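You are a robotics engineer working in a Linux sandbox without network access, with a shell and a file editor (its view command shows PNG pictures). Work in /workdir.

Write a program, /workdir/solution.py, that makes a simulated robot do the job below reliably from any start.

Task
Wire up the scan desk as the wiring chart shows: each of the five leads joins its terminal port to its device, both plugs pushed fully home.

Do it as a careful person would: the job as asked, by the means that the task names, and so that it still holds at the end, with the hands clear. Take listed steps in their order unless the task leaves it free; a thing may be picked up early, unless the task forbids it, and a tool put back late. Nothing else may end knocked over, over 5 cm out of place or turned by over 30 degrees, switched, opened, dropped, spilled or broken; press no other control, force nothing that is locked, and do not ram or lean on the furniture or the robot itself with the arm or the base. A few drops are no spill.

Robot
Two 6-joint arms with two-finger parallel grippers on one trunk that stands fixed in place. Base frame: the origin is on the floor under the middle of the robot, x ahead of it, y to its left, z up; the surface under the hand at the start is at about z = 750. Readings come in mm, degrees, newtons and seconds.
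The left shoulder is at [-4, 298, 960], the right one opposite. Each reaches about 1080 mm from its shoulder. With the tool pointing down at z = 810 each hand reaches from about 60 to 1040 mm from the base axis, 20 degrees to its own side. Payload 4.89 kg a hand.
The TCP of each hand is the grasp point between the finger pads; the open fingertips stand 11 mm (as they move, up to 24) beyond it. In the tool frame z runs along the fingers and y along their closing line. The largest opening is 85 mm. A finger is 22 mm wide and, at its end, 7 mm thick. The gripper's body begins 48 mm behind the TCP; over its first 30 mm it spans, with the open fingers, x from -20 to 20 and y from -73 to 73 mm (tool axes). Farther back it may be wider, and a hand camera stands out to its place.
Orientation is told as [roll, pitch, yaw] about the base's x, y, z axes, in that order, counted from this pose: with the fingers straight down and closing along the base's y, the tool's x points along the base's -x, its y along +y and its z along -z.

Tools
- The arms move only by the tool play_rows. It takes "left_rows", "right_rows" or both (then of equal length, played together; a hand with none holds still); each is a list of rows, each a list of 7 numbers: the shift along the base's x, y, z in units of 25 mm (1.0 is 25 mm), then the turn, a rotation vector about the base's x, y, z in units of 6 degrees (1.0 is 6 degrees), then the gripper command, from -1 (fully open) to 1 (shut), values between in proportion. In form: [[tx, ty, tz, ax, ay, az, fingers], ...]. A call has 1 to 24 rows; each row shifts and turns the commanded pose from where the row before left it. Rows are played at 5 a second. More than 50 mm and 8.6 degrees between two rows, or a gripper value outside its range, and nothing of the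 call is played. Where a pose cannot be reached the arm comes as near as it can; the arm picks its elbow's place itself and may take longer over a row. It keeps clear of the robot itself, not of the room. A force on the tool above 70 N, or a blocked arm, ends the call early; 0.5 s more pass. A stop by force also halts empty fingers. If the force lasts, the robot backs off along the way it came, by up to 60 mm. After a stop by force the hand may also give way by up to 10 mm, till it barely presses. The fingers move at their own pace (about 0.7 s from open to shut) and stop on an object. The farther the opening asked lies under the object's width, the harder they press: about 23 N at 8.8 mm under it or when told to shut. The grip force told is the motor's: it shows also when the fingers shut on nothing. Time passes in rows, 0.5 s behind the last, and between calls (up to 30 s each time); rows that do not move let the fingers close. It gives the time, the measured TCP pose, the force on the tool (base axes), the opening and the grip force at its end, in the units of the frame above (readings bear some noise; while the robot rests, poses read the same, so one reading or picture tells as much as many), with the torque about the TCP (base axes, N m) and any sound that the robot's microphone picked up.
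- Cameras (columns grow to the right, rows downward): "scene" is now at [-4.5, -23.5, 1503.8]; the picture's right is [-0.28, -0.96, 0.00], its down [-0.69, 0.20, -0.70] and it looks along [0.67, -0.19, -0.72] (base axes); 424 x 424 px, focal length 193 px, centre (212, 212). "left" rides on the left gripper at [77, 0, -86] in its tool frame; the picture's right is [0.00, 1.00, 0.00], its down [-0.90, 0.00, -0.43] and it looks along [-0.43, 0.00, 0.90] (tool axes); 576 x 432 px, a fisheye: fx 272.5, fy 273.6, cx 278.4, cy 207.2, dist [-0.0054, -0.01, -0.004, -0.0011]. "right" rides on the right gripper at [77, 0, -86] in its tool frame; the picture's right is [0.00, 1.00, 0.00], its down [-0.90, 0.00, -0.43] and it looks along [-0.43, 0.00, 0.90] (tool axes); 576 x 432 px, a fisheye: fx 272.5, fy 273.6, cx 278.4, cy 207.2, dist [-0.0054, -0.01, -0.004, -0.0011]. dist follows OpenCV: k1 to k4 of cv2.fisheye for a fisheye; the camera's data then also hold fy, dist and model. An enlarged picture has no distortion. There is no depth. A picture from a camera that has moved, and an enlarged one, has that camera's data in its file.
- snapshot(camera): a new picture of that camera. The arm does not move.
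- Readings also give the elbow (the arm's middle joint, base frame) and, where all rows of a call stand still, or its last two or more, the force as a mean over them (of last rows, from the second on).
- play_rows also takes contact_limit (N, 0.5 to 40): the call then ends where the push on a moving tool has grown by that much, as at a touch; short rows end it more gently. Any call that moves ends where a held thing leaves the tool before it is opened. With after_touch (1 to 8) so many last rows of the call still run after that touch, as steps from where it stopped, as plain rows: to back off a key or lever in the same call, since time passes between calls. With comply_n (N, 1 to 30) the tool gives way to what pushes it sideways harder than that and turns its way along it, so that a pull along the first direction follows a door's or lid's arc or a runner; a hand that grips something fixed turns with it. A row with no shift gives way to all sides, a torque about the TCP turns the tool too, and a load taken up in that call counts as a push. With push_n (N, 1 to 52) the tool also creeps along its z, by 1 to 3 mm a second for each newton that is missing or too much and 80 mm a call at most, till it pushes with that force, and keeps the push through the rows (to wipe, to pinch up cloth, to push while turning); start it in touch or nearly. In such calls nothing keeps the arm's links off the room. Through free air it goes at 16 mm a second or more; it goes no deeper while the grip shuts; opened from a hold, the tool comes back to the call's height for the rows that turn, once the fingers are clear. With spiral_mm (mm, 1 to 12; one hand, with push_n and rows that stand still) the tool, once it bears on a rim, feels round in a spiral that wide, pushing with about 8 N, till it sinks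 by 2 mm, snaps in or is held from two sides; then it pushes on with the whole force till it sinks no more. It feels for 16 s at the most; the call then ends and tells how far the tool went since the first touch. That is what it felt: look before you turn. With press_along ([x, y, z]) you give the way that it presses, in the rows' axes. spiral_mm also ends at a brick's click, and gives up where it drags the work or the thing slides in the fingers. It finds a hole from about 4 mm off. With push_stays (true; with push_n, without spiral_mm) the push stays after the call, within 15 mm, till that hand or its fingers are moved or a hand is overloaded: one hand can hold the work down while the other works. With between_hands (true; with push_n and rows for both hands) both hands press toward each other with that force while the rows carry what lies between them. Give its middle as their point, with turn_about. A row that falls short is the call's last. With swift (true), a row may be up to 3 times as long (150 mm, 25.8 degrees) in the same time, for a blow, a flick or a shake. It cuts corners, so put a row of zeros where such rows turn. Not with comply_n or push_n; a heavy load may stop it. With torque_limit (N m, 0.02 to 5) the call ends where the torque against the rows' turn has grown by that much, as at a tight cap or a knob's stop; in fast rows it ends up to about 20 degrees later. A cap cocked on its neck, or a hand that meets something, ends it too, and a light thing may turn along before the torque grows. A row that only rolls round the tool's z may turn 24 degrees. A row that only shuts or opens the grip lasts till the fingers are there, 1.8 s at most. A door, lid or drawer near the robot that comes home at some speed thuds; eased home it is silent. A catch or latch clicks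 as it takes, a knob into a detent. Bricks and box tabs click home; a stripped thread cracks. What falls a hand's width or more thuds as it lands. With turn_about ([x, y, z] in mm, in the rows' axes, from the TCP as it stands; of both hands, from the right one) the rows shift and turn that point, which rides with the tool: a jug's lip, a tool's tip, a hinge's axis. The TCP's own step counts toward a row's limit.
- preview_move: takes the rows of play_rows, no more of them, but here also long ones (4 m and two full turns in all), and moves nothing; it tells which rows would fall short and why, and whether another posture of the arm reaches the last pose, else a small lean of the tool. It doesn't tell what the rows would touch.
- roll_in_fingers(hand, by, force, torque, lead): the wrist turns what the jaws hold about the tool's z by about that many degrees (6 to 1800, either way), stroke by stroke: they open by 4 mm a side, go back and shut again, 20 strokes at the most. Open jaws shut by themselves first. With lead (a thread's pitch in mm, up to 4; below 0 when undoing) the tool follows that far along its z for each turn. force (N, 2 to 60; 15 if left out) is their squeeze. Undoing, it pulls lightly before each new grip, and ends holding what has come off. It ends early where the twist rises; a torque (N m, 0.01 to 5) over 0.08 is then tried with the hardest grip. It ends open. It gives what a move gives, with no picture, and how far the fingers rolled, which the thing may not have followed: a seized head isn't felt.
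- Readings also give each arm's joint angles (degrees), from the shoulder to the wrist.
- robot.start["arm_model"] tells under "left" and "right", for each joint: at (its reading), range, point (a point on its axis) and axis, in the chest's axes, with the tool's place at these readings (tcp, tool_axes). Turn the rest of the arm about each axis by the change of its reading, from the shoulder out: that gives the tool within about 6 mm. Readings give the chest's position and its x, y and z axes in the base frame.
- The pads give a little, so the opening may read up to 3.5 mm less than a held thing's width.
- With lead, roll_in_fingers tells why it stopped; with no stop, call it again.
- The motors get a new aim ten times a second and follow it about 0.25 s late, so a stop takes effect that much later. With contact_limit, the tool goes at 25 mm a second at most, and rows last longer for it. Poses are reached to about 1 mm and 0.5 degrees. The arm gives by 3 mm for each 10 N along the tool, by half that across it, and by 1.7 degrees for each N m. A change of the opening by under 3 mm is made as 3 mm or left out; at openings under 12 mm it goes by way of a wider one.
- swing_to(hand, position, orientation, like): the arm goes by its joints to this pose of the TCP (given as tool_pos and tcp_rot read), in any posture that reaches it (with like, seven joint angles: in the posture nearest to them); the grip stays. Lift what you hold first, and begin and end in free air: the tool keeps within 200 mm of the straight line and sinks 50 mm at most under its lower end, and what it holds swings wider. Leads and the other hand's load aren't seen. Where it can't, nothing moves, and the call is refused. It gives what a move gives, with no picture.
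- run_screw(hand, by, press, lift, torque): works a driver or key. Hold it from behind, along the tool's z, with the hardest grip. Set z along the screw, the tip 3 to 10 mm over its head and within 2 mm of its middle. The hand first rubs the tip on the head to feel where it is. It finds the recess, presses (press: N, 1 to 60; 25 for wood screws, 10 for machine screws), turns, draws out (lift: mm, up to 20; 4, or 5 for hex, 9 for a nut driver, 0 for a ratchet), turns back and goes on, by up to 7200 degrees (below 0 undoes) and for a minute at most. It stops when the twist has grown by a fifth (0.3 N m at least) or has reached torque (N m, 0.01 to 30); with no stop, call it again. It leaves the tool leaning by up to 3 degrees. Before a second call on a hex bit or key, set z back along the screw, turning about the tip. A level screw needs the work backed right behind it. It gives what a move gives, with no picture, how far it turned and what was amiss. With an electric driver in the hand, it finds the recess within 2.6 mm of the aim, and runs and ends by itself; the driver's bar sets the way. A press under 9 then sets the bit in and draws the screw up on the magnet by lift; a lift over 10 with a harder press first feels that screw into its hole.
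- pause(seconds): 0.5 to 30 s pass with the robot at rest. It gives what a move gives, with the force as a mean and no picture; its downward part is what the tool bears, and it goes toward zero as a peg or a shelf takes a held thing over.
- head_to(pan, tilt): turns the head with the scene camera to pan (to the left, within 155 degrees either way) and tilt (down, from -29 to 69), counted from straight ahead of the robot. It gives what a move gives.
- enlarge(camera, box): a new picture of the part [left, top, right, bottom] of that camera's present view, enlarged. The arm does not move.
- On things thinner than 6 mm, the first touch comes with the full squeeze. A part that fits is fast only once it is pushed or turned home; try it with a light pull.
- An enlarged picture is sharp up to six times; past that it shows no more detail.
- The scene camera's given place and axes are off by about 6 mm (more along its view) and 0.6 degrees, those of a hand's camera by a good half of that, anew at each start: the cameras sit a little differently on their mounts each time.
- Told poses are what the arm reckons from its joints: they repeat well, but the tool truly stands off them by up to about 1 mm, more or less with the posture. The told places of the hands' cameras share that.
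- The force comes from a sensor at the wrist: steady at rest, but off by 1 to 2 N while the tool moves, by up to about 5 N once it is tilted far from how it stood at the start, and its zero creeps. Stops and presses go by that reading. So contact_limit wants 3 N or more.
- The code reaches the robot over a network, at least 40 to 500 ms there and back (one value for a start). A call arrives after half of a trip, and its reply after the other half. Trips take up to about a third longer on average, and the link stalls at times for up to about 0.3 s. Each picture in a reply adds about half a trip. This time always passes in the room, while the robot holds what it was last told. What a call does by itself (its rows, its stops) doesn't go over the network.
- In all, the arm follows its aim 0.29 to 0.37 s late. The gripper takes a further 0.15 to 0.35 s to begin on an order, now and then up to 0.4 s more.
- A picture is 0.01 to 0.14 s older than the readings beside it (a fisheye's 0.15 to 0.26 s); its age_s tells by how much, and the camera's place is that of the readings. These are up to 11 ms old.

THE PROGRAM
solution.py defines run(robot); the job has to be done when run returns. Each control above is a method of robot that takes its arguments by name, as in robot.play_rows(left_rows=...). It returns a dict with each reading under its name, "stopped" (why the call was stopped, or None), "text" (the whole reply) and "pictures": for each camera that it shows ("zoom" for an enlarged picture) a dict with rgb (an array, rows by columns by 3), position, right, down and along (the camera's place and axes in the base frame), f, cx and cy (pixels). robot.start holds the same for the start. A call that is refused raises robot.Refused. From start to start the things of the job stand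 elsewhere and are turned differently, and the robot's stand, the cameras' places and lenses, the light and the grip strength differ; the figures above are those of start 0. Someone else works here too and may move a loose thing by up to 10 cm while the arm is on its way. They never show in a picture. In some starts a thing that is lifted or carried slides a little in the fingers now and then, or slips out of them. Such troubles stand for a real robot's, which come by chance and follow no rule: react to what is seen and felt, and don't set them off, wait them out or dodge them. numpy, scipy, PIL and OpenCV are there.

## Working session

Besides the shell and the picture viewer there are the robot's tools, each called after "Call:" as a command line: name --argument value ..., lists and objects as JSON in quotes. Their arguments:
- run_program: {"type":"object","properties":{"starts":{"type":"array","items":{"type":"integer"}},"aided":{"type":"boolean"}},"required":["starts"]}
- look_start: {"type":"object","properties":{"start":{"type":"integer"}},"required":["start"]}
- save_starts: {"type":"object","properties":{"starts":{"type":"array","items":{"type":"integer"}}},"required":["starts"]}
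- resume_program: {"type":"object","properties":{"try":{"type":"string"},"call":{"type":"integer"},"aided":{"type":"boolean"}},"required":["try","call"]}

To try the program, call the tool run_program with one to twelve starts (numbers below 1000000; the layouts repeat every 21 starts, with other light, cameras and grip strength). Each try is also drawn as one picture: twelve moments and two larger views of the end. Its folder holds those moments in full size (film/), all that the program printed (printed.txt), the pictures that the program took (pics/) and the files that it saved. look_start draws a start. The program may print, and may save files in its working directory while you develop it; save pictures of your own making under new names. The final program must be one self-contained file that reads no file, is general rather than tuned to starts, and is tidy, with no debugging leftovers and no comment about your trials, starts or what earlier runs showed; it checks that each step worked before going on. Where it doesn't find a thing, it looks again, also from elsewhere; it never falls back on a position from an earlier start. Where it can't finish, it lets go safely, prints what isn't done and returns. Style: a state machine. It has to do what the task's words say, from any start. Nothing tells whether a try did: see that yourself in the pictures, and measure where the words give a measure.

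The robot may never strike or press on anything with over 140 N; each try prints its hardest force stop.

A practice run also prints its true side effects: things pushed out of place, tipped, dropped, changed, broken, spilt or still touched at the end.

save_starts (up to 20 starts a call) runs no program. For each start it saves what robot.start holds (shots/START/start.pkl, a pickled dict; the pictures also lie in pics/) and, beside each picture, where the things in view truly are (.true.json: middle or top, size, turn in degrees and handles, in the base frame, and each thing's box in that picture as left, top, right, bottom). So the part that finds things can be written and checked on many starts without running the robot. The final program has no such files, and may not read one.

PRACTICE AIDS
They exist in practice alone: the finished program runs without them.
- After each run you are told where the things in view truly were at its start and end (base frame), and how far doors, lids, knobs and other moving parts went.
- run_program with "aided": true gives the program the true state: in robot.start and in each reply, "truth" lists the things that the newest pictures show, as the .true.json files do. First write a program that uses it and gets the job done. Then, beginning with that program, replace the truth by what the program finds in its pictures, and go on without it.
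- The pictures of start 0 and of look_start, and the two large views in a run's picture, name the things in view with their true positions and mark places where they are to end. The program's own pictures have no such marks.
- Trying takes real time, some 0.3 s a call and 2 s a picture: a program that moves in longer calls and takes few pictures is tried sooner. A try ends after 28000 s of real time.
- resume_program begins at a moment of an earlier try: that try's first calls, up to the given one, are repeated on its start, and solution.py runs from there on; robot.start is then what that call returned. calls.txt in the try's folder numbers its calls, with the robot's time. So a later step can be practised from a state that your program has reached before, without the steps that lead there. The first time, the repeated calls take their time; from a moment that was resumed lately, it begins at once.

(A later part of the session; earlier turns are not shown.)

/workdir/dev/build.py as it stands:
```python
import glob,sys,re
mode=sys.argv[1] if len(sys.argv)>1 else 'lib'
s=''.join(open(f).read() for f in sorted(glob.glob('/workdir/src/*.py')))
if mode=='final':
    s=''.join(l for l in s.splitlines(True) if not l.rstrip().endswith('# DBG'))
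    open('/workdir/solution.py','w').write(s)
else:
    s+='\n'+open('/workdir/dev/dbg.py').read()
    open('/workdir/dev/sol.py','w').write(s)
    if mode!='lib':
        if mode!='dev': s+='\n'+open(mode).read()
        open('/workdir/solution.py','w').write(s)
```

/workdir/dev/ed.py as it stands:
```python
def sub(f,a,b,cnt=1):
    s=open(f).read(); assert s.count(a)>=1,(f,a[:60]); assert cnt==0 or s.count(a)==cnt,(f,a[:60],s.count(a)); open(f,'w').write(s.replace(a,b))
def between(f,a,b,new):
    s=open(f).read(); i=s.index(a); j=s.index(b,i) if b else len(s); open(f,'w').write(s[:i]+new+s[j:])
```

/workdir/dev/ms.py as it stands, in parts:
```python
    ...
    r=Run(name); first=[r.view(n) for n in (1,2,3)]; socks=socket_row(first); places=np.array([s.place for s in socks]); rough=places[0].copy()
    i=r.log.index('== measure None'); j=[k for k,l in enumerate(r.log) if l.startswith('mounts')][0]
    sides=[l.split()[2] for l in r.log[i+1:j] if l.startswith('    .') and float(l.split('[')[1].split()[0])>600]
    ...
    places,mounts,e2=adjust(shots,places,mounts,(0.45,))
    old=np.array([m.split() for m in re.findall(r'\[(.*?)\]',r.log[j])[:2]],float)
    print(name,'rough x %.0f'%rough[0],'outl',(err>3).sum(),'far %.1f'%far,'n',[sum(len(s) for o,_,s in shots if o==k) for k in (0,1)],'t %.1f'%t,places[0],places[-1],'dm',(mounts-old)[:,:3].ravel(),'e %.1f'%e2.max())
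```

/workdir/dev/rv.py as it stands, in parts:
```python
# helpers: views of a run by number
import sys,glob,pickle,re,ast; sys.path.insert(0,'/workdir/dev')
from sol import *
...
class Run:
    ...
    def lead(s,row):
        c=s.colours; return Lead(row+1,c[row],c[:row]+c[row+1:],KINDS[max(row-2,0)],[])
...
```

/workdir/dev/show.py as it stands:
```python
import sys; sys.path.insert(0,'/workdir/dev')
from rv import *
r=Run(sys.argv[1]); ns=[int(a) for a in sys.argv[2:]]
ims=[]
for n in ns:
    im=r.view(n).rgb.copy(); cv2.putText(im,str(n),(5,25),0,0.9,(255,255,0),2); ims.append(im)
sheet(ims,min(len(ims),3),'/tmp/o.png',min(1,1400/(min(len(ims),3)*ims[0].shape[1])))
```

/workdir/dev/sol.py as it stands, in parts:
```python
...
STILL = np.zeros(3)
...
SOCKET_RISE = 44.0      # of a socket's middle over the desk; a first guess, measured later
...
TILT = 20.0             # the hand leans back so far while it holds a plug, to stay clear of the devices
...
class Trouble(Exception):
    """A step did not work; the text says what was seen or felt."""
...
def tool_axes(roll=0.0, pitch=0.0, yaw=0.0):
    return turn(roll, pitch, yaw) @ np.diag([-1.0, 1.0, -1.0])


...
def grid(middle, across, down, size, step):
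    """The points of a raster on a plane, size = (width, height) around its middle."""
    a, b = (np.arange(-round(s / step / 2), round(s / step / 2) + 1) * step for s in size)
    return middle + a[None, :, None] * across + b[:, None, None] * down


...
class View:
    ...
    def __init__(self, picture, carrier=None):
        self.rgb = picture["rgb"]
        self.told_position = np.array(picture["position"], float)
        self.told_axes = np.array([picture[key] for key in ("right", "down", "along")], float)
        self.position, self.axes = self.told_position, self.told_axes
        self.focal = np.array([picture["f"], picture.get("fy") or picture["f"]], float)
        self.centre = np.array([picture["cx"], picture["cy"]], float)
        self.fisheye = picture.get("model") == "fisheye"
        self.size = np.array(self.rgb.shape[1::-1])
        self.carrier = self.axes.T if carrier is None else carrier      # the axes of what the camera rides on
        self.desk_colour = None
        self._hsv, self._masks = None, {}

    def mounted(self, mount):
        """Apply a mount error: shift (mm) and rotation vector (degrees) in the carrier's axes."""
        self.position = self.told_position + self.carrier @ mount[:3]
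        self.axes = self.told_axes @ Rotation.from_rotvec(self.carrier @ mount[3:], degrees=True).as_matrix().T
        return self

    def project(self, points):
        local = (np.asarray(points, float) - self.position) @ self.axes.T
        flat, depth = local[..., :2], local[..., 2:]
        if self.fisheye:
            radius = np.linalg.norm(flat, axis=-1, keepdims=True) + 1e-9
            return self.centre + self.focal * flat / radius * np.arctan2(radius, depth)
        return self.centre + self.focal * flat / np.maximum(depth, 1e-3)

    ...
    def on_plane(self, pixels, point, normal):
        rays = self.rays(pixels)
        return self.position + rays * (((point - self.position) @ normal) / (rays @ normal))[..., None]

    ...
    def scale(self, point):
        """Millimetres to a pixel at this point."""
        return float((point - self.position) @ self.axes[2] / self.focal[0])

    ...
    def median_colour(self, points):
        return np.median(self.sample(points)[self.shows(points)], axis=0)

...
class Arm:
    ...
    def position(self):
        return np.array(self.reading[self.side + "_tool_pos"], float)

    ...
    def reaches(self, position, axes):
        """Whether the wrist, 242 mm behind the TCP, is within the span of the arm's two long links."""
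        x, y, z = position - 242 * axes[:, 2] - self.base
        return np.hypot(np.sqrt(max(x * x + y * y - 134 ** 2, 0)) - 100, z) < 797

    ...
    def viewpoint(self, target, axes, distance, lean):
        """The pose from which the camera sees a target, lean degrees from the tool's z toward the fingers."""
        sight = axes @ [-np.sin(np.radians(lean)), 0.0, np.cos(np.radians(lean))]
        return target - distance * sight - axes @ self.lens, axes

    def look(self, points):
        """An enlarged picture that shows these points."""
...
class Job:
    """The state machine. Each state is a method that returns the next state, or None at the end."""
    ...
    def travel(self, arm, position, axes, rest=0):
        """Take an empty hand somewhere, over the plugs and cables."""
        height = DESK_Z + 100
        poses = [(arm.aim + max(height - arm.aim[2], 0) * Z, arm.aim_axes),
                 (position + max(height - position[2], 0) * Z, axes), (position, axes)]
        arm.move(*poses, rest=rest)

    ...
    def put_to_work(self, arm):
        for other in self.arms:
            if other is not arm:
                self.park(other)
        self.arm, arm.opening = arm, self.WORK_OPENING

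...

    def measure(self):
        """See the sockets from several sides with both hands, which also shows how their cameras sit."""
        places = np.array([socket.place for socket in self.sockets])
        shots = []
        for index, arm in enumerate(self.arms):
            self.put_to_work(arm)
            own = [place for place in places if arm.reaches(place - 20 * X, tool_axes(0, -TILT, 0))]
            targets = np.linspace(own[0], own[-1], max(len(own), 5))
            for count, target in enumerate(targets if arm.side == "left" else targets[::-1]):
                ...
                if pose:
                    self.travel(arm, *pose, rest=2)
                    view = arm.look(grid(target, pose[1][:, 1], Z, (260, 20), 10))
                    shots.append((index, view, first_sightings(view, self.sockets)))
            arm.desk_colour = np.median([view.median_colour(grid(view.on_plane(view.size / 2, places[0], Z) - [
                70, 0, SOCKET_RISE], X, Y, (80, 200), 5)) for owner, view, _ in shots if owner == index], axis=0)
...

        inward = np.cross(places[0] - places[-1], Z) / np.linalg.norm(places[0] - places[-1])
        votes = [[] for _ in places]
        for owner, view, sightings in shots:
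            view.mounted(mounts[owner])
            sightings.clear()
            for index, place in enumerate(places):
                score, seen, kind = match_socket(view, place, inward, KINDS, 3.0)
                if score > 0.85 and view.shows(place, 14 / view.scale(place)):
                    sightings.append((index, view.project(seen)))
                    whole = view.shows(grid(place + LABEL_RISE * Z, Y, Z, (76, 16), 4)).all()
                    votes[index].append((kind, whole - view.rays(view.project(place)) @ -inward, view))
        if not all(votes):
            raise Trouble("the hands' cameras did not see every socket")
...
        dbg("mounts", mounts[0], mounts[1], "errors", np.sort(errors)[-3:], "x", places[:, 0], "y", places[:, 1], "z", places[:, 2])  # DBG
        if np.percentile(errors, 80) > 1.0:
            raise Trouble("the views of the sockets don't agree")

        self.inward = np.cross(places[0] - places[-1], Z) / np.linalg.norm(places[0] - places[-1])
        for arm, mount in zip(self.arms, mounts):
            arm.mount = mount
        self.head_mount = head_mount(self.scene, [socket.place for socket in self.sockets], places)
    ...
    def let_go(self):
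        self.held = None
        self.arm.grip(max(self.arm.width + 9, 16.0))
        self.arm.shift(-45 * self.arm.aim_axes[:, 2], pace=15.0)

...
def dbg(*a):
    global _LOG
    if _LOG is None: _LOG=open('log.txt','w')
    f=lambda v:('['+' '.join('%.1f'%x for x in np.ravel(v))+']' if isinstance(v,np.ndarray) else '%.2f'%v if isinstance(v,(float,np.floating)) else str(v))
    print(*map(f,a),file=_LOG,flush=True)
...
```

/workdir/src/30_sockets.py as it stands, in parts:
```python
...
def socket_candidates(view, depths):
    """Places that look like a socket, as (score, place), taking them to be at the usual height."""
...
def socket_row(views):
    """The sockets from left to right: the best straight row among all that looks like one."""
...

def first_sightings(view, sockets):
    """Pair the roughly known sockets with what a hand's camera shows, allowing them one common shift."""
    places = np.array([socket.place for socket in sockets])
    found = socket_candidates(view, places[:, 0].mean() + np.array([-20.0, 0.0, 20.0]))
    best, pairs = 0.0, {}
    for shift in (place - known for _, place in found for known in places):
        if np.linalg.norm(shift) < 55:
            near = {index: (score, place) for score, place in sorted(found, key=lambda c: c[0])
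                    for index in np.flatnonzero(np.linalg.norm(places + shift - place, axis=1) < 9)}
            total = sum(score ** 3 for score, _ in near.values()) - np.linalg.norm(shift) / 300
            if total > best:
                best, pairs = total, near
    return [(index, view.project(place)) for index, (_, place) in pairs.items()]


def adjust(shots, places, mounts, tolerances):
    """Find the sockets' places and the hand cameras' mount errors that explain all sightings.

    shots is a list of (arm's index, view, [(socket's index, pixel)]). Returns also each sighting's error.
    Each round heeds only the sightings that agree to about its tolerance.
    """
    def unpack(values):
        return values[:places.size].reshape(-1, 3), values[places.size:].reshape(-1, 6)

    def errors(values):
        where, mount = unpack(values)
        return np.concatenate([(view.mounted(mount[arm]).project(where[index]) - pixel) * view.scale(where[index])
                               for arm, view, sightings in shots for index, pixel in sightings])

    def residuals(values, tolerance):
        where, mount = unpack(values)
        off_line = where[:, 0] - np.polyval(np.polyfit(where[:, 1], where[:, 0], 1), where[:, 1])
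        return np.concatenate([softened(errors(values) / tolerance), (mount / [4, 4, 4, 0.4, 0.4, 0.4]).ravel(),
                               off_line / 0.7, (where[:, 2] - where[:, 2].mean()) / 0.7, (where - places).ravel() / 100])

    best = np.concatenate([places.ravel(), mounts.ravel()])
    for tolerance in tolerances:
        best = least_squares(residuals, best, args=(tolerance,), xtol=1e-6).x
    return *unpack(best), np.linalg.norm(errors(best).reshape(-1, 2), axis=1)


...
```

```bash
cd /workdir && python - <<'E'
import sys; sys.path.insert(0,'dev')
from ed import *
between('src/30_sockets.py',"def first_sightings","def adjust",'''def first_sightings(view, places, reach):
    """Pair the roughly known sockets with what a hand's camera shows, allowing them one common shift.

    Returns a list of (socket's index, pixel), and that shift.
    """
    found = socket_candidates(view, places[:, 0].mean() + np.arange(15.0 - reach, reach, 20.0))
    best, pairs = 0.0, {}
    for shift in (place - known for _, place in found for known in places):
        if np.linalg.norm(shift * [1.0, 1.5, 0.0]) < reach:
            near = {index: (score, place) for score, place in sorted(found, key=lambda c: c[0])
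                    for index in np.flatnonzero(np.linalg.norm(places + shift - place, axis=1) < 9)}
            total = sum(score ** 3 for score, _ in near.values()) - np.linalg.norm(shift) / 300
            if total > best:
                best, pairs = total, near
    return ([(index, view.project(place)) for index, (_, place) in pairs.items()],
            sum((place - places[index]) / len(pairs) for index, (_, place) in pairs.items()))


''')
between('src/60_job.py',"    def measure(self):","        inward = np.cross(places[0]",'''    def sight_sockets(self):
        """Have both hands see the sockets from several sides. Returns the shots, and the sockets' rough places."""
        places = np.array([socket.place for socket in self.sockets])
        shots, offset, doubt = [], STILL, 75.0                      # offset: from where the head's camera saw them
        for index, arm in reversed(list(enumerate(self.arms))):
            self.put_to_work(arm)
            own = [place for place in places if arm.reaches(place + offset - 20 * X, tool_axes(0, -TILT, 0))]
            if len(own) < 2:
                raise Trouble(f"the {arm.side} hand reaches too few of the sockets")
            for count, target in enumerate(np.linspace(own[-1], own[0], max(len(own), 6))):
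                poses = (arm.viewpoint(target + offset, tool_axes(0, -tilt, yaw), 260, 22 - 0.3 * tilt)
                         for tilt, yaw in np.roll(self.MEASURING_TURNS, -count, axis=0))
                pose = next((pose for pose in poses if arm.reaches(*pose)), None)
                if pose:
                    self.travel(arm, *pose, rest=2)
                    view = arm.look(grid(target + offset, pose[1][:, 1], Z, (260, 20), 10))
                    sightings, shift = first_sightings(view, places + offset, doubt)
                    shots.append((index, view, sightings))
                    dbg("   sight", view.number, sorted(int(i) for i, _ in sightings), shift)  # DBG
                    if len(sightings) > 1:
                        offset, doubt = offset + shift, 35.0
            arm.desk_colour = np.median([view.median_colour(grid(view.on_plane(view.size / 2, places[0], Z) - [
                70, 0, SOCKET_RISE], X, Y, (80, 200), 5)) for owner, view, _ in shots if owner == index], axis=0)
        return shots, places + offset

    def measure(self):
        """Find the sockets' exact places, kinds and labels. That also shows how the cameras sit on their mounts."""
        shots, places = self.sight_sockets()
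        if not any(sightings for _, _, sightings in shots):
            raise Trouble("the hands' cameras see no socket")
        places, mounts, _ = adjust(shots, places, np.zeros((2, 6)), (20.0, 5.0, 1.5))

''')
sub('src/60_job.py',"""        if not all(votes):
            raise Trouble("the hands' cameras did not see every socket")
""","""        useful = np.bincount([owner for owner, _, sightings in shots if sightings], minlength=2)
        if not all(votes) or useful.min() < 5:
            raise Trouble("the hands' cameras did not see the sockets well enough")
""")
E
python dev/build.py lib; sed -n '/def measure/,/return self.read_chart/p' src/60_job.py
cat > /tmp/t2.py <<'E'
import sys; sys.path.insert(0,'/workdir/dev')
from rv import *
import sol,time
sol.dbg=lambda *a:None
np.set_printoptions(precision=0)
for name in sys.argv[1:]:
    r=Run(name); first=[r.view(n) for n in (1,2,3)]; socks=socket_row(first); places=np.array([s.place for s in socks])
    i=r.log.index('== measure None'); j=[k for k,l in enumerate(r.log) if l.startswith('mounts')][0]
    true=np.array([np.array(m.split(),float) for m in re.findall(r'\[(.*?)\]',r.log[j])[-3:]]).T
    sides=[l.split()[2] for l in r.log[i+1:j] if l.startswith('    .') and float(l.split('[')[1].split()[0])>600]
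    hand=[n for n in sorted(r.v) if r.v[n]['position'][2]<1400][:len(sides)]
    order=[n for s,n in zip(sides,hand) if s=='r']+[n for s,n in zip(sides,hand) if s=='l'][::-1]
    offset,doubt,out=np.zeros(3),75.,''
    for n in order:
        v=r.view(n).mounted(np.zeros(6)); s,shift=first_sightings(v,places+offset,doubt)
        bad=sum(np.linalg.norm(v.project(true[i])-px)*v.scale(true[i])>12 for i,px in s)
        out+=' %d%s'%(len(s),'!'*bad)
        if len(s)>1: offset,doubt=offset+shift,35.
    print(name,(true-places)[[0,-1],:2].ravel(),offset[:2],out)
E
ls runs | grep "^01[78]_" | xargs -P 6 -n 4 python /tmp/t2.py
```

```text
    def measure(self):
        """Find the sockets' exact places, kinds and labels. That also shows how the cameras sit on their mounts."""
        shots, places = self.sight_sockets()
        if not any(sightings for _, _, sightings in shots):
            raise Trouble("the hands' cameras see no socket")
        places, mounts, _ = adjust(shots, places, np.zeros((2, 6)), (20.0, 5.0, 1.5))

        inward = np.cross(places[0] - places[-1], Z) / np.linalg.norm(places[0] - places[-1])
        votes = [[] for _ in places]
        for owner, view, sightings in shots:
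            view.mounted(mounts[owner])
            sightings.clear()
            for index, place in enumerate(places):
                score, seen, kind = match_socket(view, place, inward, KINDS, 3.0)
                if score > 0.85 and view.shows(place, 14 / view.scale(place)):
                    sightings.append((index, view.project(seen)))
                    whole = view.shows(grid(place + LABEL_RISE * Z, Y, Z, (76, 16), 4)).all()
                    votes[index].append((kind, whole - view.rays(view.project(place)) @ -inward, view))
        useful = np.bincount([owner for owner, _, sightings in shots if sightings], minlength=2)
        if not all(votes) or useful.min() < 5:
            raise Trouble("the hands' cameras did not see the sockets well enough")
        places, mounts, errors = adjust(shots, places, mounts, (0.45,))
        dbg("mounts", mounts[0], mounts[1], "errors", np.sort(errors)[-3:], "x", places[:, 0], "y", places[:, 1], "z", places[:, 2])  # DBG
        if np.percentile(errors, 80) > 1.0:
            raise Trouble("the views of the sockets don't agree")

        self.inward = np.cross(places[0] - places[-1], Z) / np.linalg.norm(places[0] - places[-1])
        for arm, mount in zip(self.arms, mounts):
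            arm.mount = mount
        self.head_mount = head_mount(self.scene, [socket.place for socket in self.sockets], places)
        dbg("head", self.head_mount)  # DBG
        for socket, place, seen in zip(self.sockets, places, votes):
            kinds = [kind for kind, _, _ in seen]
            socket.place, socket.kind = place, max(KINDS, key=kinds.count)
            socket.label = socket_label(max(seen, key=lambda vote: vote[1])[2], place, self.inward)
        return self.read_chart
017_start38 [ -8. -10.  -5.   6.] [-8. -9.]  2 4 3 4 5 6 6 4 3 3 2 4 2 2
017_start39 [ -6.  -2. -14.   1.] [-11.  -6.]  2 4 3 4 5 6 6 4 3 3 2 4 2 2
017_start41 [-27. -11. -20.  -3.] [-31.  -4.]  2 3 3 4 5 6 5 4 3 1 1 2 1 1
017_start84 [  0. -11.   4. -16.] [ -3. -12.]  2 5 3 4 5 6 6 4 3 3 2 4 2 2
018_start40 [ -8.  -8. -12.  -6.] [-18.  -8.]  2 4 3 4 5 6 6 3 3 3 2 4 2 2
018_start52 [ -7.  16. -12.  28.] [-13.  19.]  1 3 3 3 4 6 6 4 3 3 3 4 2 2
018_start55 [ -7.  -1. -17.   8.] [-12.   7.]  2 3 3 3 5 6 6 4 3 2 2 3 2 2
018_start60 [ -9. -12. -15.  -8.] [ -9. -12.]  2 4 3 4 5 6 6 3 3 3 2 4 2 2
017_start23 [ 2.  8.  3. 10.] [-1. 10.]  2 4 3 4 5 6 7 3 2 2 4 3 5 2 2
017_start25 [ -2. -23.   2. -27.] [ -8. -24.]  2 4 3 4 5 6 7 3 3 3 2 4 2 1
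017_start26 [-1. -8. -0. -5.] [ 0. -6.]  2 4 3 4 5 6 6 4 3 3 2 4 2 2
017_start30 [ 3. 19. -6. 27.] [-2. 19.]  2 3 3 4 5 6 7 3 3 2 2 2 3 2 2
018_start29 [  9. -19.  16. -34.] [  4. -16.]  2 4 4 4 6 6 6 2 2 1 3 2 4 2 2
018_start32 [ 6.  4. -4.  4.] [-5. -3.]  2 4 3 4 5 6 6 3 2 1 3! 3! 4 2! 2!
018_start33 [ 39.  -4.  42. -36.] [29. -4.]  2 7! 4 5 6 7 7 4 2 1 4 2 6 2 2
018_start37 [-30. -10. -33.  11.] [-31. -10.]  2 3 3 3 4 5 5 4 2 1 1 2 1 1
017_start31 [14. 14.  8. 25.] [11. 20.]  2 4 3 3 4 6 6 4 4 4 3 5 2 2
017_start34 [ 15.  -4.  20. -24.] [15. -8.]  2 5 3 5 6 6 7 3 2 1 4 3 5 2 2
017_start35 [12. -2.  7. -1.] [12.  3.]  2 4 3 4 6 6 7 3 2 1 4 3 5 2 2
017_start36 [  4.  -5.  13. -14.] [ 7. -5.]  2 5 3 5 6 6 6 3 2 1 4 3 4 2 2
018_start22 [-1.  2. -2.  9.] [-4.  4.]  2 4 3 4 5 6 6 3 2 1 4 3 4 2 2
018_start24 [ 2. -3.  0. -7.] [-3. -4.]  2 5! 3 4 5 6 6 4 3 3 3 4 2 2
018_start27 [ 27.  -3.  27. -19.] [29. -5.]  2 6 3 5 6 6 7 3 2 1 4 3 4 2 2
018_start28 [ -8.  13. -13.  27.] [-7.  9.]  2 3 3 4 5 6 6 3 2 2 2 2 2 2 2
```

```bash
cd /workdir && python - <<'E'
import sys; sys.path.insert(0,'dev')
from ed import *
between('src/60_job.py',"            own = [place for place in places if arm.reaches(place + offset","                poses = (arm.viewpoint(target + offset",'''            own = max(sum(arm.reaches(place + offset - 20 * X, tool_axes(0, -TILT, 0)) for place in places), 2)
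            ends = places[[0, own - 1] if arm.side == "left" else [-1, -own]]
            for count, target in enumerate(np.linspace(*ends, max(own, 6))):
''')
E
awk '/wide 114/{f=1} f' runs/018_start52/log.txt | cut -c1-200 | head -20; python dev/show.py 018_start52 62 70 114 115 117 121
```

```text
   wide 114 ['(911.4 -583.6 755.5 | 0.0 0.0 -28.0)', '(865.2 -561.3 755.5 | 0.0 0.0 156.0)']
    . 717.40 r 7 p [869.0 -601.4 878.7] e [-0.1 -0.8 0.7] F [0.2 1.2 0.8] w 49.90 
   fit 115 (910.4 -582.5 755.5 | -0.0 0.0 -25.6) 0.89
   cover [] [0, 0] [False, False]
    . 719.90 r 5 p [818.7 -555.4 982.9] e [-0.2 0.4 0.1] F [0.5 0.7 0.6] w 49.90 
   cover [] [0, 0] [False, False]
== shift_plug 6
   spot 30.38 (830.6 -582.3 755.5 | 0.0 0.0 -25.0)
   holds 53 lean [-20.5 11.7] take -26.00 cost 4.45 0.00
    . 723.50 r 7 p [859.5 -577.3 835.2] e [0.6 0.0 -0.2] F [-0.1 0.7 1.0] w 49.90 
   hover 117 10.01
    . 725.60 r 4 p [860.6 -577.6 831.3] e [0.1 -0.4 -0.4] F [0.3 1.1 0.8] w 17.90 
    . 728.50 r 10 p [879.6 -574.6 785.6] e [-0.5 0.4 -0.1] F [-0.2 1.2 0.9] w 17.90 
    . 730.20 r 4 p [881.8 -574.0 780.1] e [-0.6 0.8 -0.1] F [0.4 1.0 1.1] w 17.90 
    . 731.90 r 2 p [881.8 -574.4 782.8] e [-0.6 0.4 2.6] F [-0.5 0.0 5.6] w 0.00 
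!! the fingers shut to 0.0 mm, not on the lead
== recover 6
    . 734.00 r 2 p [881.7 -574.4 783.0] e [-0.7 0.4 2.8] F [0.3 0.3 0.2] w 16.00 
    . 735.70 r 3 p [864.4 -576.0 821.3] e [-0.4 0.7 -0.3] F [0.0 0.4 0.1] w 16.00 
== overview 6
```

View /tmp/o.png

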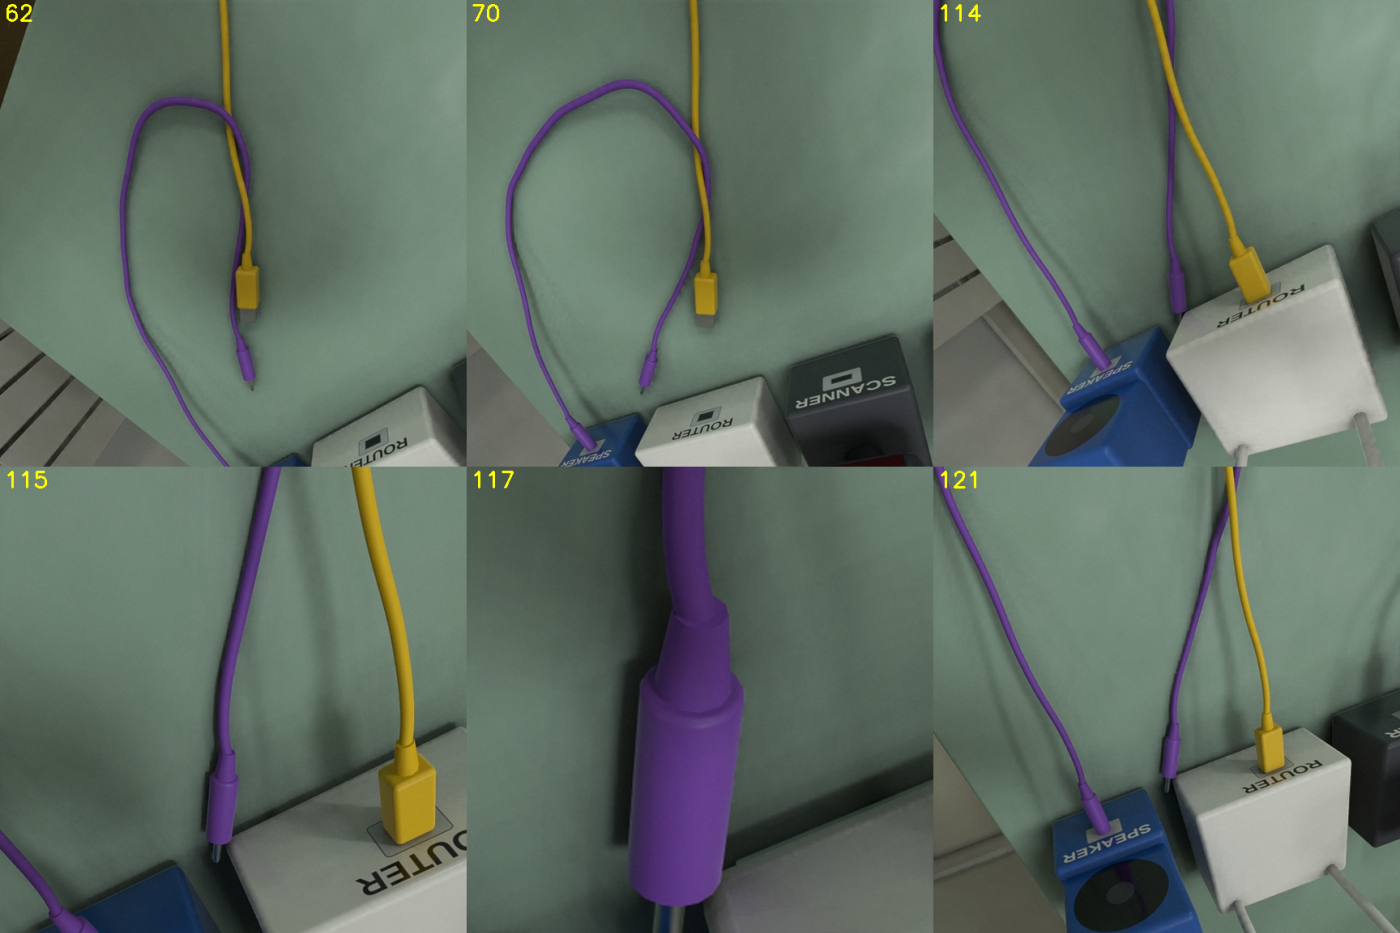

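```bash
cd /workdir && cat > /tmp/t3.py <<'E'
import glob,re,numpy as np
ROW={0:2,1:1,2:1,3:2,4:3,5:4,6:5,7:3,8:4,9:5}
for d in sorted(glob.glob('/workdir/runs/01[5-8]_*')):
    try: L=open(d+'/log.txt').read().split('\n')
    except: continue
    st='';seen={};prev=''
    for l in L:
        if l.startswith('== '):
            prev,st=st,l.split()[1]; sock=l.split()[2]
            if st=='overview': seen={}
        m=re.match(r'   (\d) (\S+) \((\S+) (\S+)',l)
        if m and st=='overview': seen.setdefault(int(m[1]),[]).append([float(m[3]),float(m[4])])
        if l.startswith('   fit') and prev=='choose':
            a=re.findall(r'-?\d+\.\d+',l); p=np.array(a[:2],float); c=seen.get(ROW[int(sock)],[])
            dist=min([np.linalg.norm(p-q) for q in c] or [999])
            if dist>14: print(d[-11:],sock,l[:70],'%.0f'%dist)
E
python /tmp/t3.py
```

```text
/015_start0 3    fit 47 (802.6 -63.1 755.0 | 0.0 0.0 -32.5) 0.90 20
/015_start0 9    fit 55 (840.5 -576.3 755.5 | 0.0 -0.0 -12.6) 0.93 16
/015_start0 6    fit 60 (856.8 -507.4 755.5 | -0.0 0.0 -16.9) 0.93 15
/015_start1 2    fit 25 (830.5 -141.6 755.0 | 0.0 0.0 15.3) 0.90 19
/015_start1 1    fit 30 (812.6 -77.5 755.0 | 0.0 0.0 17.5) 0.89 19
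/015_start1 5    fit 40 (880.5 -447.6 756.5 | 0.0 0.0 -15.4) 0.87 14
/015_start1 7    fit 45 (856.5 -286.6 755.0 | 0.0 0.0 11.1) 0.89 17
/015_start1 4    fit 50 (820.4 -219.0 755.0 | 0.0 0.0 35.2) 0.89 19
/015_start1 0    fit 58 (819.5 93.7 755.0 | 0.0 0.0 -16.0) 0.90 24
/015_start1 3    fit 63 (800.2 30.3 755.0 | -0.0 0.0 -13.5) 0.88 22
015_start10 1    fit 24 (831.9 -81.2 755.0 | -0.0 0.0 -30.8) 0.89 26
015_start10 5    fit 29 (815.8 -304.6 756.5 | 0.0 0.0 -6.1) 0.84 23
015_start10 8    fit 34 (815.4 -374.5 756.5 | -0.0 0.0 -4.4) 0.85 22
015_start10 0    fit 39 (867.9 71.7 755.0 | 0.0 0.0 -17.8) 0.90 30
015_start10 3    fit 44 (847.4 8.5 755.0 | -0.0 0.0 -18.3) 0.90 27
015_start10 6    fit 56 (869.7 -429.5 755.5 | -0.0 0.0 -14.4) 0.93 25
015_start10 9    fit 61 (852.2 -492.7 755.5 | -0.0 0.0 -16.7) 0.93 22
015_start10 7    fit 75 (864.4 -239.5 755.0 | -0.0 -0.0 26.8) 0.90 34
015_start10 4    fit 86 (870.0 -167.5 755.0 | 0.0 0.0 13.9) 0.90 25
015_start10 2    fit 91 (799.3 -138.9 755.0 | 0.0 0.0 -34.1) 0.90 24
015_start11 1    fit 24 (837.4 -101.6 755.0 | -0.0 0.0 -37.4) 0.90 14
015_start11 4    fit 29 (872.2 -167.4 755.0 | 0.0 0.0 -10.3) 0.90 17
015_start11 8    fit 39 (814.3 -481.3 756.5 | 0.0 0.0 -5.4) 0.85 19
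015_start11 5    fit 44 (821.2 -413.3 755.9 | 88.4 1.3 4.9) 0.89 19
015_start11 7    fit 47 (860.2 -231.7 755.0 | -0.0 0.0 -6.9) 0.89 18
015_start11 3    fit 57 (846.6 2.3 755.0 | -0.0 0.0 13.2) 0.89 15
015_start11 9    fit 62 (863.7 -644.7 755.5 | -0.0 0.0 34.5) 0.93 20
015_start11 6    fit 67 (826.6 -590.4 755.5 | -0.0 0.0 34.8) 0.92 19
015_start11 5    fit 75 (823.5 -406.6 756.5 | 0.0 0.0 50.6) 0.86 22
015_start11 5    fit 81 (795.6 -372.8 755.8 | 89.1 1.1 36.8) 0.87 46
015_start11 5    fit 87 (798.1 -358.4 755.9 | 88.9 2.1 40.4) 0.89 60
015_start11 5    fit 90 (798.1 -358.2 756.5 | 0.0 0.0 40.5) 0.86 60
015_start11 6    fit 107 (738.8 -257.0 755.5 | -0.0 -0.0 100.4) 0.91 14
/015_start2 1    fit 24 (825.5 -86.8 755.0 | -0.0 0.0 -18.9) 0.90 15
/015_start2 2    fit 29 (804.0 -149.4 755.0 | 0.0 0.0 -18.3) 0.90 14
/015_start2 4    fit 34 (859.9 -325.1 755.0 | 0.0 0.0 -1.2) 0.90 15
/015_start2 7    fit 44 (849.3 -270.7 754.0 | 0.3 10.2 37.9) 0.82 55
/015_start2 0    fit 58 (782.1 70.3 755.0 | 0.0 0.0 -17.7) 0.90 16
/015_start2 8    fit 78 (842.5 -509.1 756.5 | -0.0 0.0 -29.8) 0.86 15
/015_start2 7    fit 83 (841.1 -274.7 755.0 | 0.0 0.0 24.3) 0.84 48
/015_start2 7    fit 97 (857.0 -271.4 755.0 | 0.0 0.0 24.4) 0.81 57
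/015_start2 7    fit 111 (860.3 -272.5 755.0 | 0.0 0.0 24.9) 0.83 55
/015_start2 4    fit 135 (866.4 -289.3 755.0 | 0.0 0.0 12.4) 0.90 17
/015_start4 6    fit 53 (863.2 -515.8 755.5 | -0.0 0.0 20.0) 0.91 15
/015_start4 8    fit 58 (777.5 -465.2 756.5 | 0.0 0.0 -30.7) 0.85 31
/015_start5 3    fit 63 (776.7 -162.1 755.0 | 0.0 0.0 -61.9) 0.89 77
/015_start5 5    fit 68 (848.7 -392.3 756.5 | -0.0 0.0 59.5) 0.86 34
/015_start5 6    fit 73 (797.6 -492.8 755.5 | 0.0 -0.0 27.9) 0.88 45
/015_start6 9    fit 55 (846.9 -640.7 755.5 | -0.0 0.0 -11.7) 0.93 16
/015_start6 6    fit 65 (860.7 -576.2 755.5 | -0.0 0.0 -11.1) 0.93 15
/015_start6 8    fit 70 (826.7 -490.2 756.5 | -0.0 0.0 -25.5) 0.89 14
/015_start8 2    fit 25 (863.8 -197.5 755.0 | -0.0 -0.0 2.4) 0.89 19
/015_start8 1    fit 30 (861.0 -131.7 755.0 | -0.0 -0.0 2.4) 0.90 17
/015_start8 4    fit 35 (840.9 -284.3 755.0 | -0.0 -0.0 1.7) 0.89 19
/015_start8 8    fit 40 (872.8 -496.0 756.5 | 0.0 -0.0 5.1) 0.85 21
/015_start8 0    fit 45 (738.5 67.8 755.0 | -0.0 0.0 17.8) 0.83 16
/015_start8 3    fit 50 (757.5 2.9 755.0 | 0.0 -0.0 15.3) 0.90 15
/015_start8 9    fit 55 (814.7 -638.4 755.5 | 0.0 0.0 35.3) 0.93 20
/015_start8 7    fit 60 (843.0 -350.0 755.0 | 0.0 0.0 2.0) 0.89 20
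/015_start8 5    fit 65 (866.8 -430.2 756.5 | -0.0 -0.0 5.3) 0.85 20
/015_start8 6    fit 73 (777.0 -584.5 755.5 | 0.0 0.0 34.4) 0.93 19
/015_start9 2    fit 25 (841.2 -154.2 755.0 | -0.0 0.0 32.1) 0.89 24
/015_start9 1    fit 30 (806.0 -98.4 755.0 | -0.0 0.0 32.3) 0.90 20
/015_start9 4    fit 35 (840.4 -240.6 755.0 | -0.0 0.0 6.0) 0.91 24
/015_start9 0    fit 43 (865.0 60.4 755.0 | 0.0 0.0 -18.9) 0.90 19
/015_start9 3    fit 48 (844.0 -2.8 755.0 | -0.0 0.0 -18.7) 0.90 19
/015_start9 9    fit 53 (868.5 -529.1 755.5 | -0.0 0.0 -3.3) 0.92 34
/015_start9 8    fit 58 (831.3 -423.8 756.5 | 0.0 0.0 6.7) 0.84 30
/015_start9 5    fit 63 (858.5 -358.7 756.5 | 0.0 0.0 -1.9) 0.85 31
/015_start9 6    fit 68 (881.9 -458.3 755.5 | -0.0 0.0 33.1) 0.90 34
/015_start9 7    fit 73 (848.7 -305.0 755.0 | 0.0 0.0 23.1) 0.87 25
/015_start9 5    fit 95 (874.9 -344.3 756.5 | 0.0 0.0 6.5) 0.83 25
016_start11 9    fit 24 (863.2 -645.4 755.5 | -0.0 0.0 34.5) 0.89 20
016_start11 1    fit 40 (837.8 -102.0 755.0 | -0.0 0.0 -33.8) 0.90 14
016_start11 8    fit 48 (814.2 -481.4 756.5 | 0.0 0.0 -5.2) 0.90 18
016_start11 5    fit 56 (821.3 -413.1 756.5 | 0.0 0.0 5.8) 0.89 19
016_start11 7    fit 64 (860.5 -232.5 755.0 | -0.0 0.0 -10.6) 0.89 16
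016_start11 4    fit 72 (872.1 -163.0 755.0 | -0.0 0.0 20.9) 0.90 15
016_start11 2    fit 80 (797.3 -154.3 755.0 | -0.0 0.0 -36.7) 0.89 15
016_start11 3    fit 88 (884.4 -2.5 755.0 | -0.0 0.0 7.9) 0.89 15
016_start11 6    fit 96 (826.1 -590.8 755.5 | -0.0 0.0 34.4) 0.89 19
016_start12 1    fit 25 (865.1 -125.6 755.0 | -0.0 0.0 -27.9) 0.90 15
016_start12 2    fit 33 (834.0 -183.9 755.0 | -0.0 -0.0 -28.1) 0.90 16
016_start12 9    fit 41 (831.3 -580.6 755.5 | 0.0 0.0 30.8) 0.89 22
016_start12 8    fit 49 (885.9 -441.1 756.5 | 0.0 -0.0 0.4) 0.90 18
016_start12 7    fit 57 (880.0 -324.2 755.0 | -0.0 0.0 -3.6) 0.89 17
016_start12 5    fit 65 (885.9 -373.3 756.5 | -0.0 0.0 7.9) 0.90 18
016_start12 4    fit 73 (882.4 -254.6 755.0 | -0.0 0.0 15.8) 0.90 17
016_start12 6    fit 81 (797.7 -523.9 755.5 | 0.0 -0.0 30.7) 0.89 21
016_start12 3    fit 93 (837.6 19.1 755.0 | -0.0 0.0 -14.8) 0.90 15
016_start13 1    fit 25 (868.9 -90.2 755.0 | -0.0 0.0 -7.3) 0.90 30
016_start13 0    fit 33 (808.1 81.5 755.0 | 0.0 0.0 33.7) 0.90 29
016_start13 9    fit 41 (805.0 -597.0 755.5 | 0.0 0.0 -3.8) 0.89 30
016_start13 5    fit 49 (766.5 -413.2 756.6 | 0.0 0.0 53.8) 0.90 29
016_start13 6    fit 57 (856.7 -552.6 757.1 | -0.1 2.2 -30.8) 0.89 31
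016_start13 8    fit 65 (880.6 -435.9 758.1 | 0.3 1.5 37.6) 0.90 30
016_start13 7    fit 73 (823.4 -290.7 755.0 | 0.0 -0.0 -19.6) 0.90 28
016_start13 4    fit 81 (847.3 -229.4 755.0 | 0.0 0.0 -24.8) 0.89 28
016_start13 3    fit 93 (846.1 24.3 755.0 | -0.0 -0.0 39.6) 0.76 109
016_start14 3    fit 103 (793.8 -37.3 755.0 | -0.0 0.0 -17.6) 0.87 15
016_start15 0    fit 24 (829.2 46.6 755.0 | 0.0 0.0 -28.9) 0.91 14
016_start15 1    fit 32 (798.2 -101.2 755.0 | -0.0 0.0 -21.7) 0.88 15
016_start15 9    fit 44 (815.1 -529.1 755.5 | -0.0 0.0 3.2) 0.90 20
016_start15 8    fit 52 (783.5 -353.5 756.5 | -0.0 0.0 -6.2) 0.90 17
016_start15 5    fit 60 (790.8 -280.0 756.5 | 0.0 -0.0 44.2) 0.90 17
016_start15 6    fit 68 (810.6 -458.1 755.5 | -0.0 0.0 36.0) 0.89 18
016_start15 7    fit 76 (861.0 -195.8 755.0 | 0.0 0.0 -17.9) 0.90 19
016_start15 2    fit 84 (789.1 -174.6 755.0 | 0.0 -0.0 -19.9) 1.00 16
016_start15 3    fit 96 (796.9 -10.9 755.0 | 0.0 0.0 -27.5) 0.90 15
016_start15 4    fit 108 (815.8 -6.5 756.6 | -1.2 7.7 93.3) 0.84 17
016_start17 2    fit 24 (862.1 -184.3 755.0 | -0.0 0.0 12.9) 0.89 16
016_start17 9    fit 32 (794.9 -599.7 755.5 | 0.0 -0.0 -20.0) 0.89 15
016_start17 8    fit 40 (837.6 -494.2 756.5 | 0.0 0.0 -21.1) 0.90 18
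016_start17 8    fit 55 (837.5 -494.6 756.5 | -0.0 -0.0 -20.8) 0.89 17
016_start17 7    fit 67 (854.5 -294.9 755.0 | -0.0 -0.0 28.4) 0.89 16
016_start17 5    fit 75 (857.1 -403.8 756.5 | -0.0 -0.0 7.8) 0.90 18
016_start17 4    fit 83 (811.2 -245.9 755.0 | -0.0 0.0 34.0) 0.89 14
016_start17 6    fit 91 (801.7 -501.8 755.5 | -0.0 0.0 32.4) 0.89 15
016_start17 1    fit 107 (847.3 -119.6 755.1 | 0.0 0.0 12.5) 0.89 14
016_start19 9    fit 48 (804.9 -582.7 755.5 | 0.0 0.0 25.3) 0.89 15
016_start19 6    fit 56 (777.1 -523.5 755.5 | 0.0 0.0 24.9) 0.89 16
016_start19 6    fit 95 (777.0 -551.2 755.5 | 0.0 0.0 25.0) 0.89 14
/016_start2 4    fit 24 (859.8 -325.3 755.0 | 0.0 0.0 -1.1) 0.90 15
/016_start2 1    fit 32 (825.8 -86.7 755.0 | 0.0 0.0 -19.0) 0.90 15
/016_start2 2    fit 40 (804.0 -149.4 755.0 | 0.0 0.0 -18.4) 0.90 14
/016_start2 0    fit 48 (782.5 70.2 755.0 | 0.0 0.0 -17.9) 0.90 15
/016_start2 5    fit 64 (860.1 -448.7 756.5 | 0.0 0.0 -21.3) 0.90 16
/016_start2 7    fit 72 (848.5 -271.3 755.1 | 0.6 9.1 37.1) 0.82 14
/016_start2 3    fit 104 (762.3 7.4 755.0 | 0.0 0.0 -15.9) 0.90 14
/016_start9 0    fit 25 (865.0 60.4 755.0 | -0.0 0.0 -18.9) 0.90 19
/016_start9 2    fit 33 (841.1 -154.1 755.0 | 0.0 0.0 32.2) 0.89 24
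/016_start9 1    fit 41 (805.7 -98.6 755.0 | -0.0 0.0 32.2) 0.89 20
/016_start9 9    fit 49 (867.8 -529.1 755.5 | -0.0 0.0 -3.4) 0.89 38
/016_start9 8    fit 57 (832.3 -423.8 756.5 | 0.0 0.0 6.0) 0.90 34
/016_start9 7    fit 65 (841.1 -306.9 755.0 | -0.0 0.0 4.7) 0.90 28
/016_start9 4    fit 73 (839.8 -239.1 755.0 | -0.0 0.0 17.5) 0.90 25
/016_start9 5    fit 81 (897.7 -394.9 756.5 | -0.0 0.0 48.2) 0.90 33
/016_start9 6    fit 88 (883.5 -460.8 755.5 | -0.0 0.0 36.5) 0.89 30
/016_start9 3    fit 100 (843.7 -2.7 755.0 | -0.0 0.0 -18.7) 0.91 15
/016_start9 5    fit 108 (900.2 -397.9 756.5 | -0.0 0.0 43.3) 0.89 29
/016_start9 5    fit 129 (900.1 -398.2 756.5 | -0.0 0.0 43.3) 0.89 28
017_start34 2    fit 87 (899.4 -305.0 756.1 | -0.8 23.3 -33.1) 0.85 154
```

```bash
cd /workdir
cat > dev/inject.py <<'E'
_press=Job.press
def press(self):
    i=self.sockets.index(self.socket)
    if i in (0,1,4,5,9) and not getattr(self.socket,'tested',0):
        self.socket.tested=1
        self.arm.shift((2.5+{0:7,1:5,4:7,5:8,9:8}[i])*self.inward,pace=1.5,rest=1)
        dbg('   halfway',i,self.arm.force)
        self.socket.filled,self.socket.home=True,False
        self.let_go(); return self.overview
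    return _press(self)
Job.press=press
_lp=Job.loose_plugs
def loose_plugs(self,view,lead,middle,size):
    return [] if view.position[2]>1400 and lead.row in (2,4) else _lp(self,view,lead,middle,size)
Job.loose_plugs=loose_plugs
DBG_TIME=1700
E
python dev/build.py dev/inject.py
```

```text
(no output)
```

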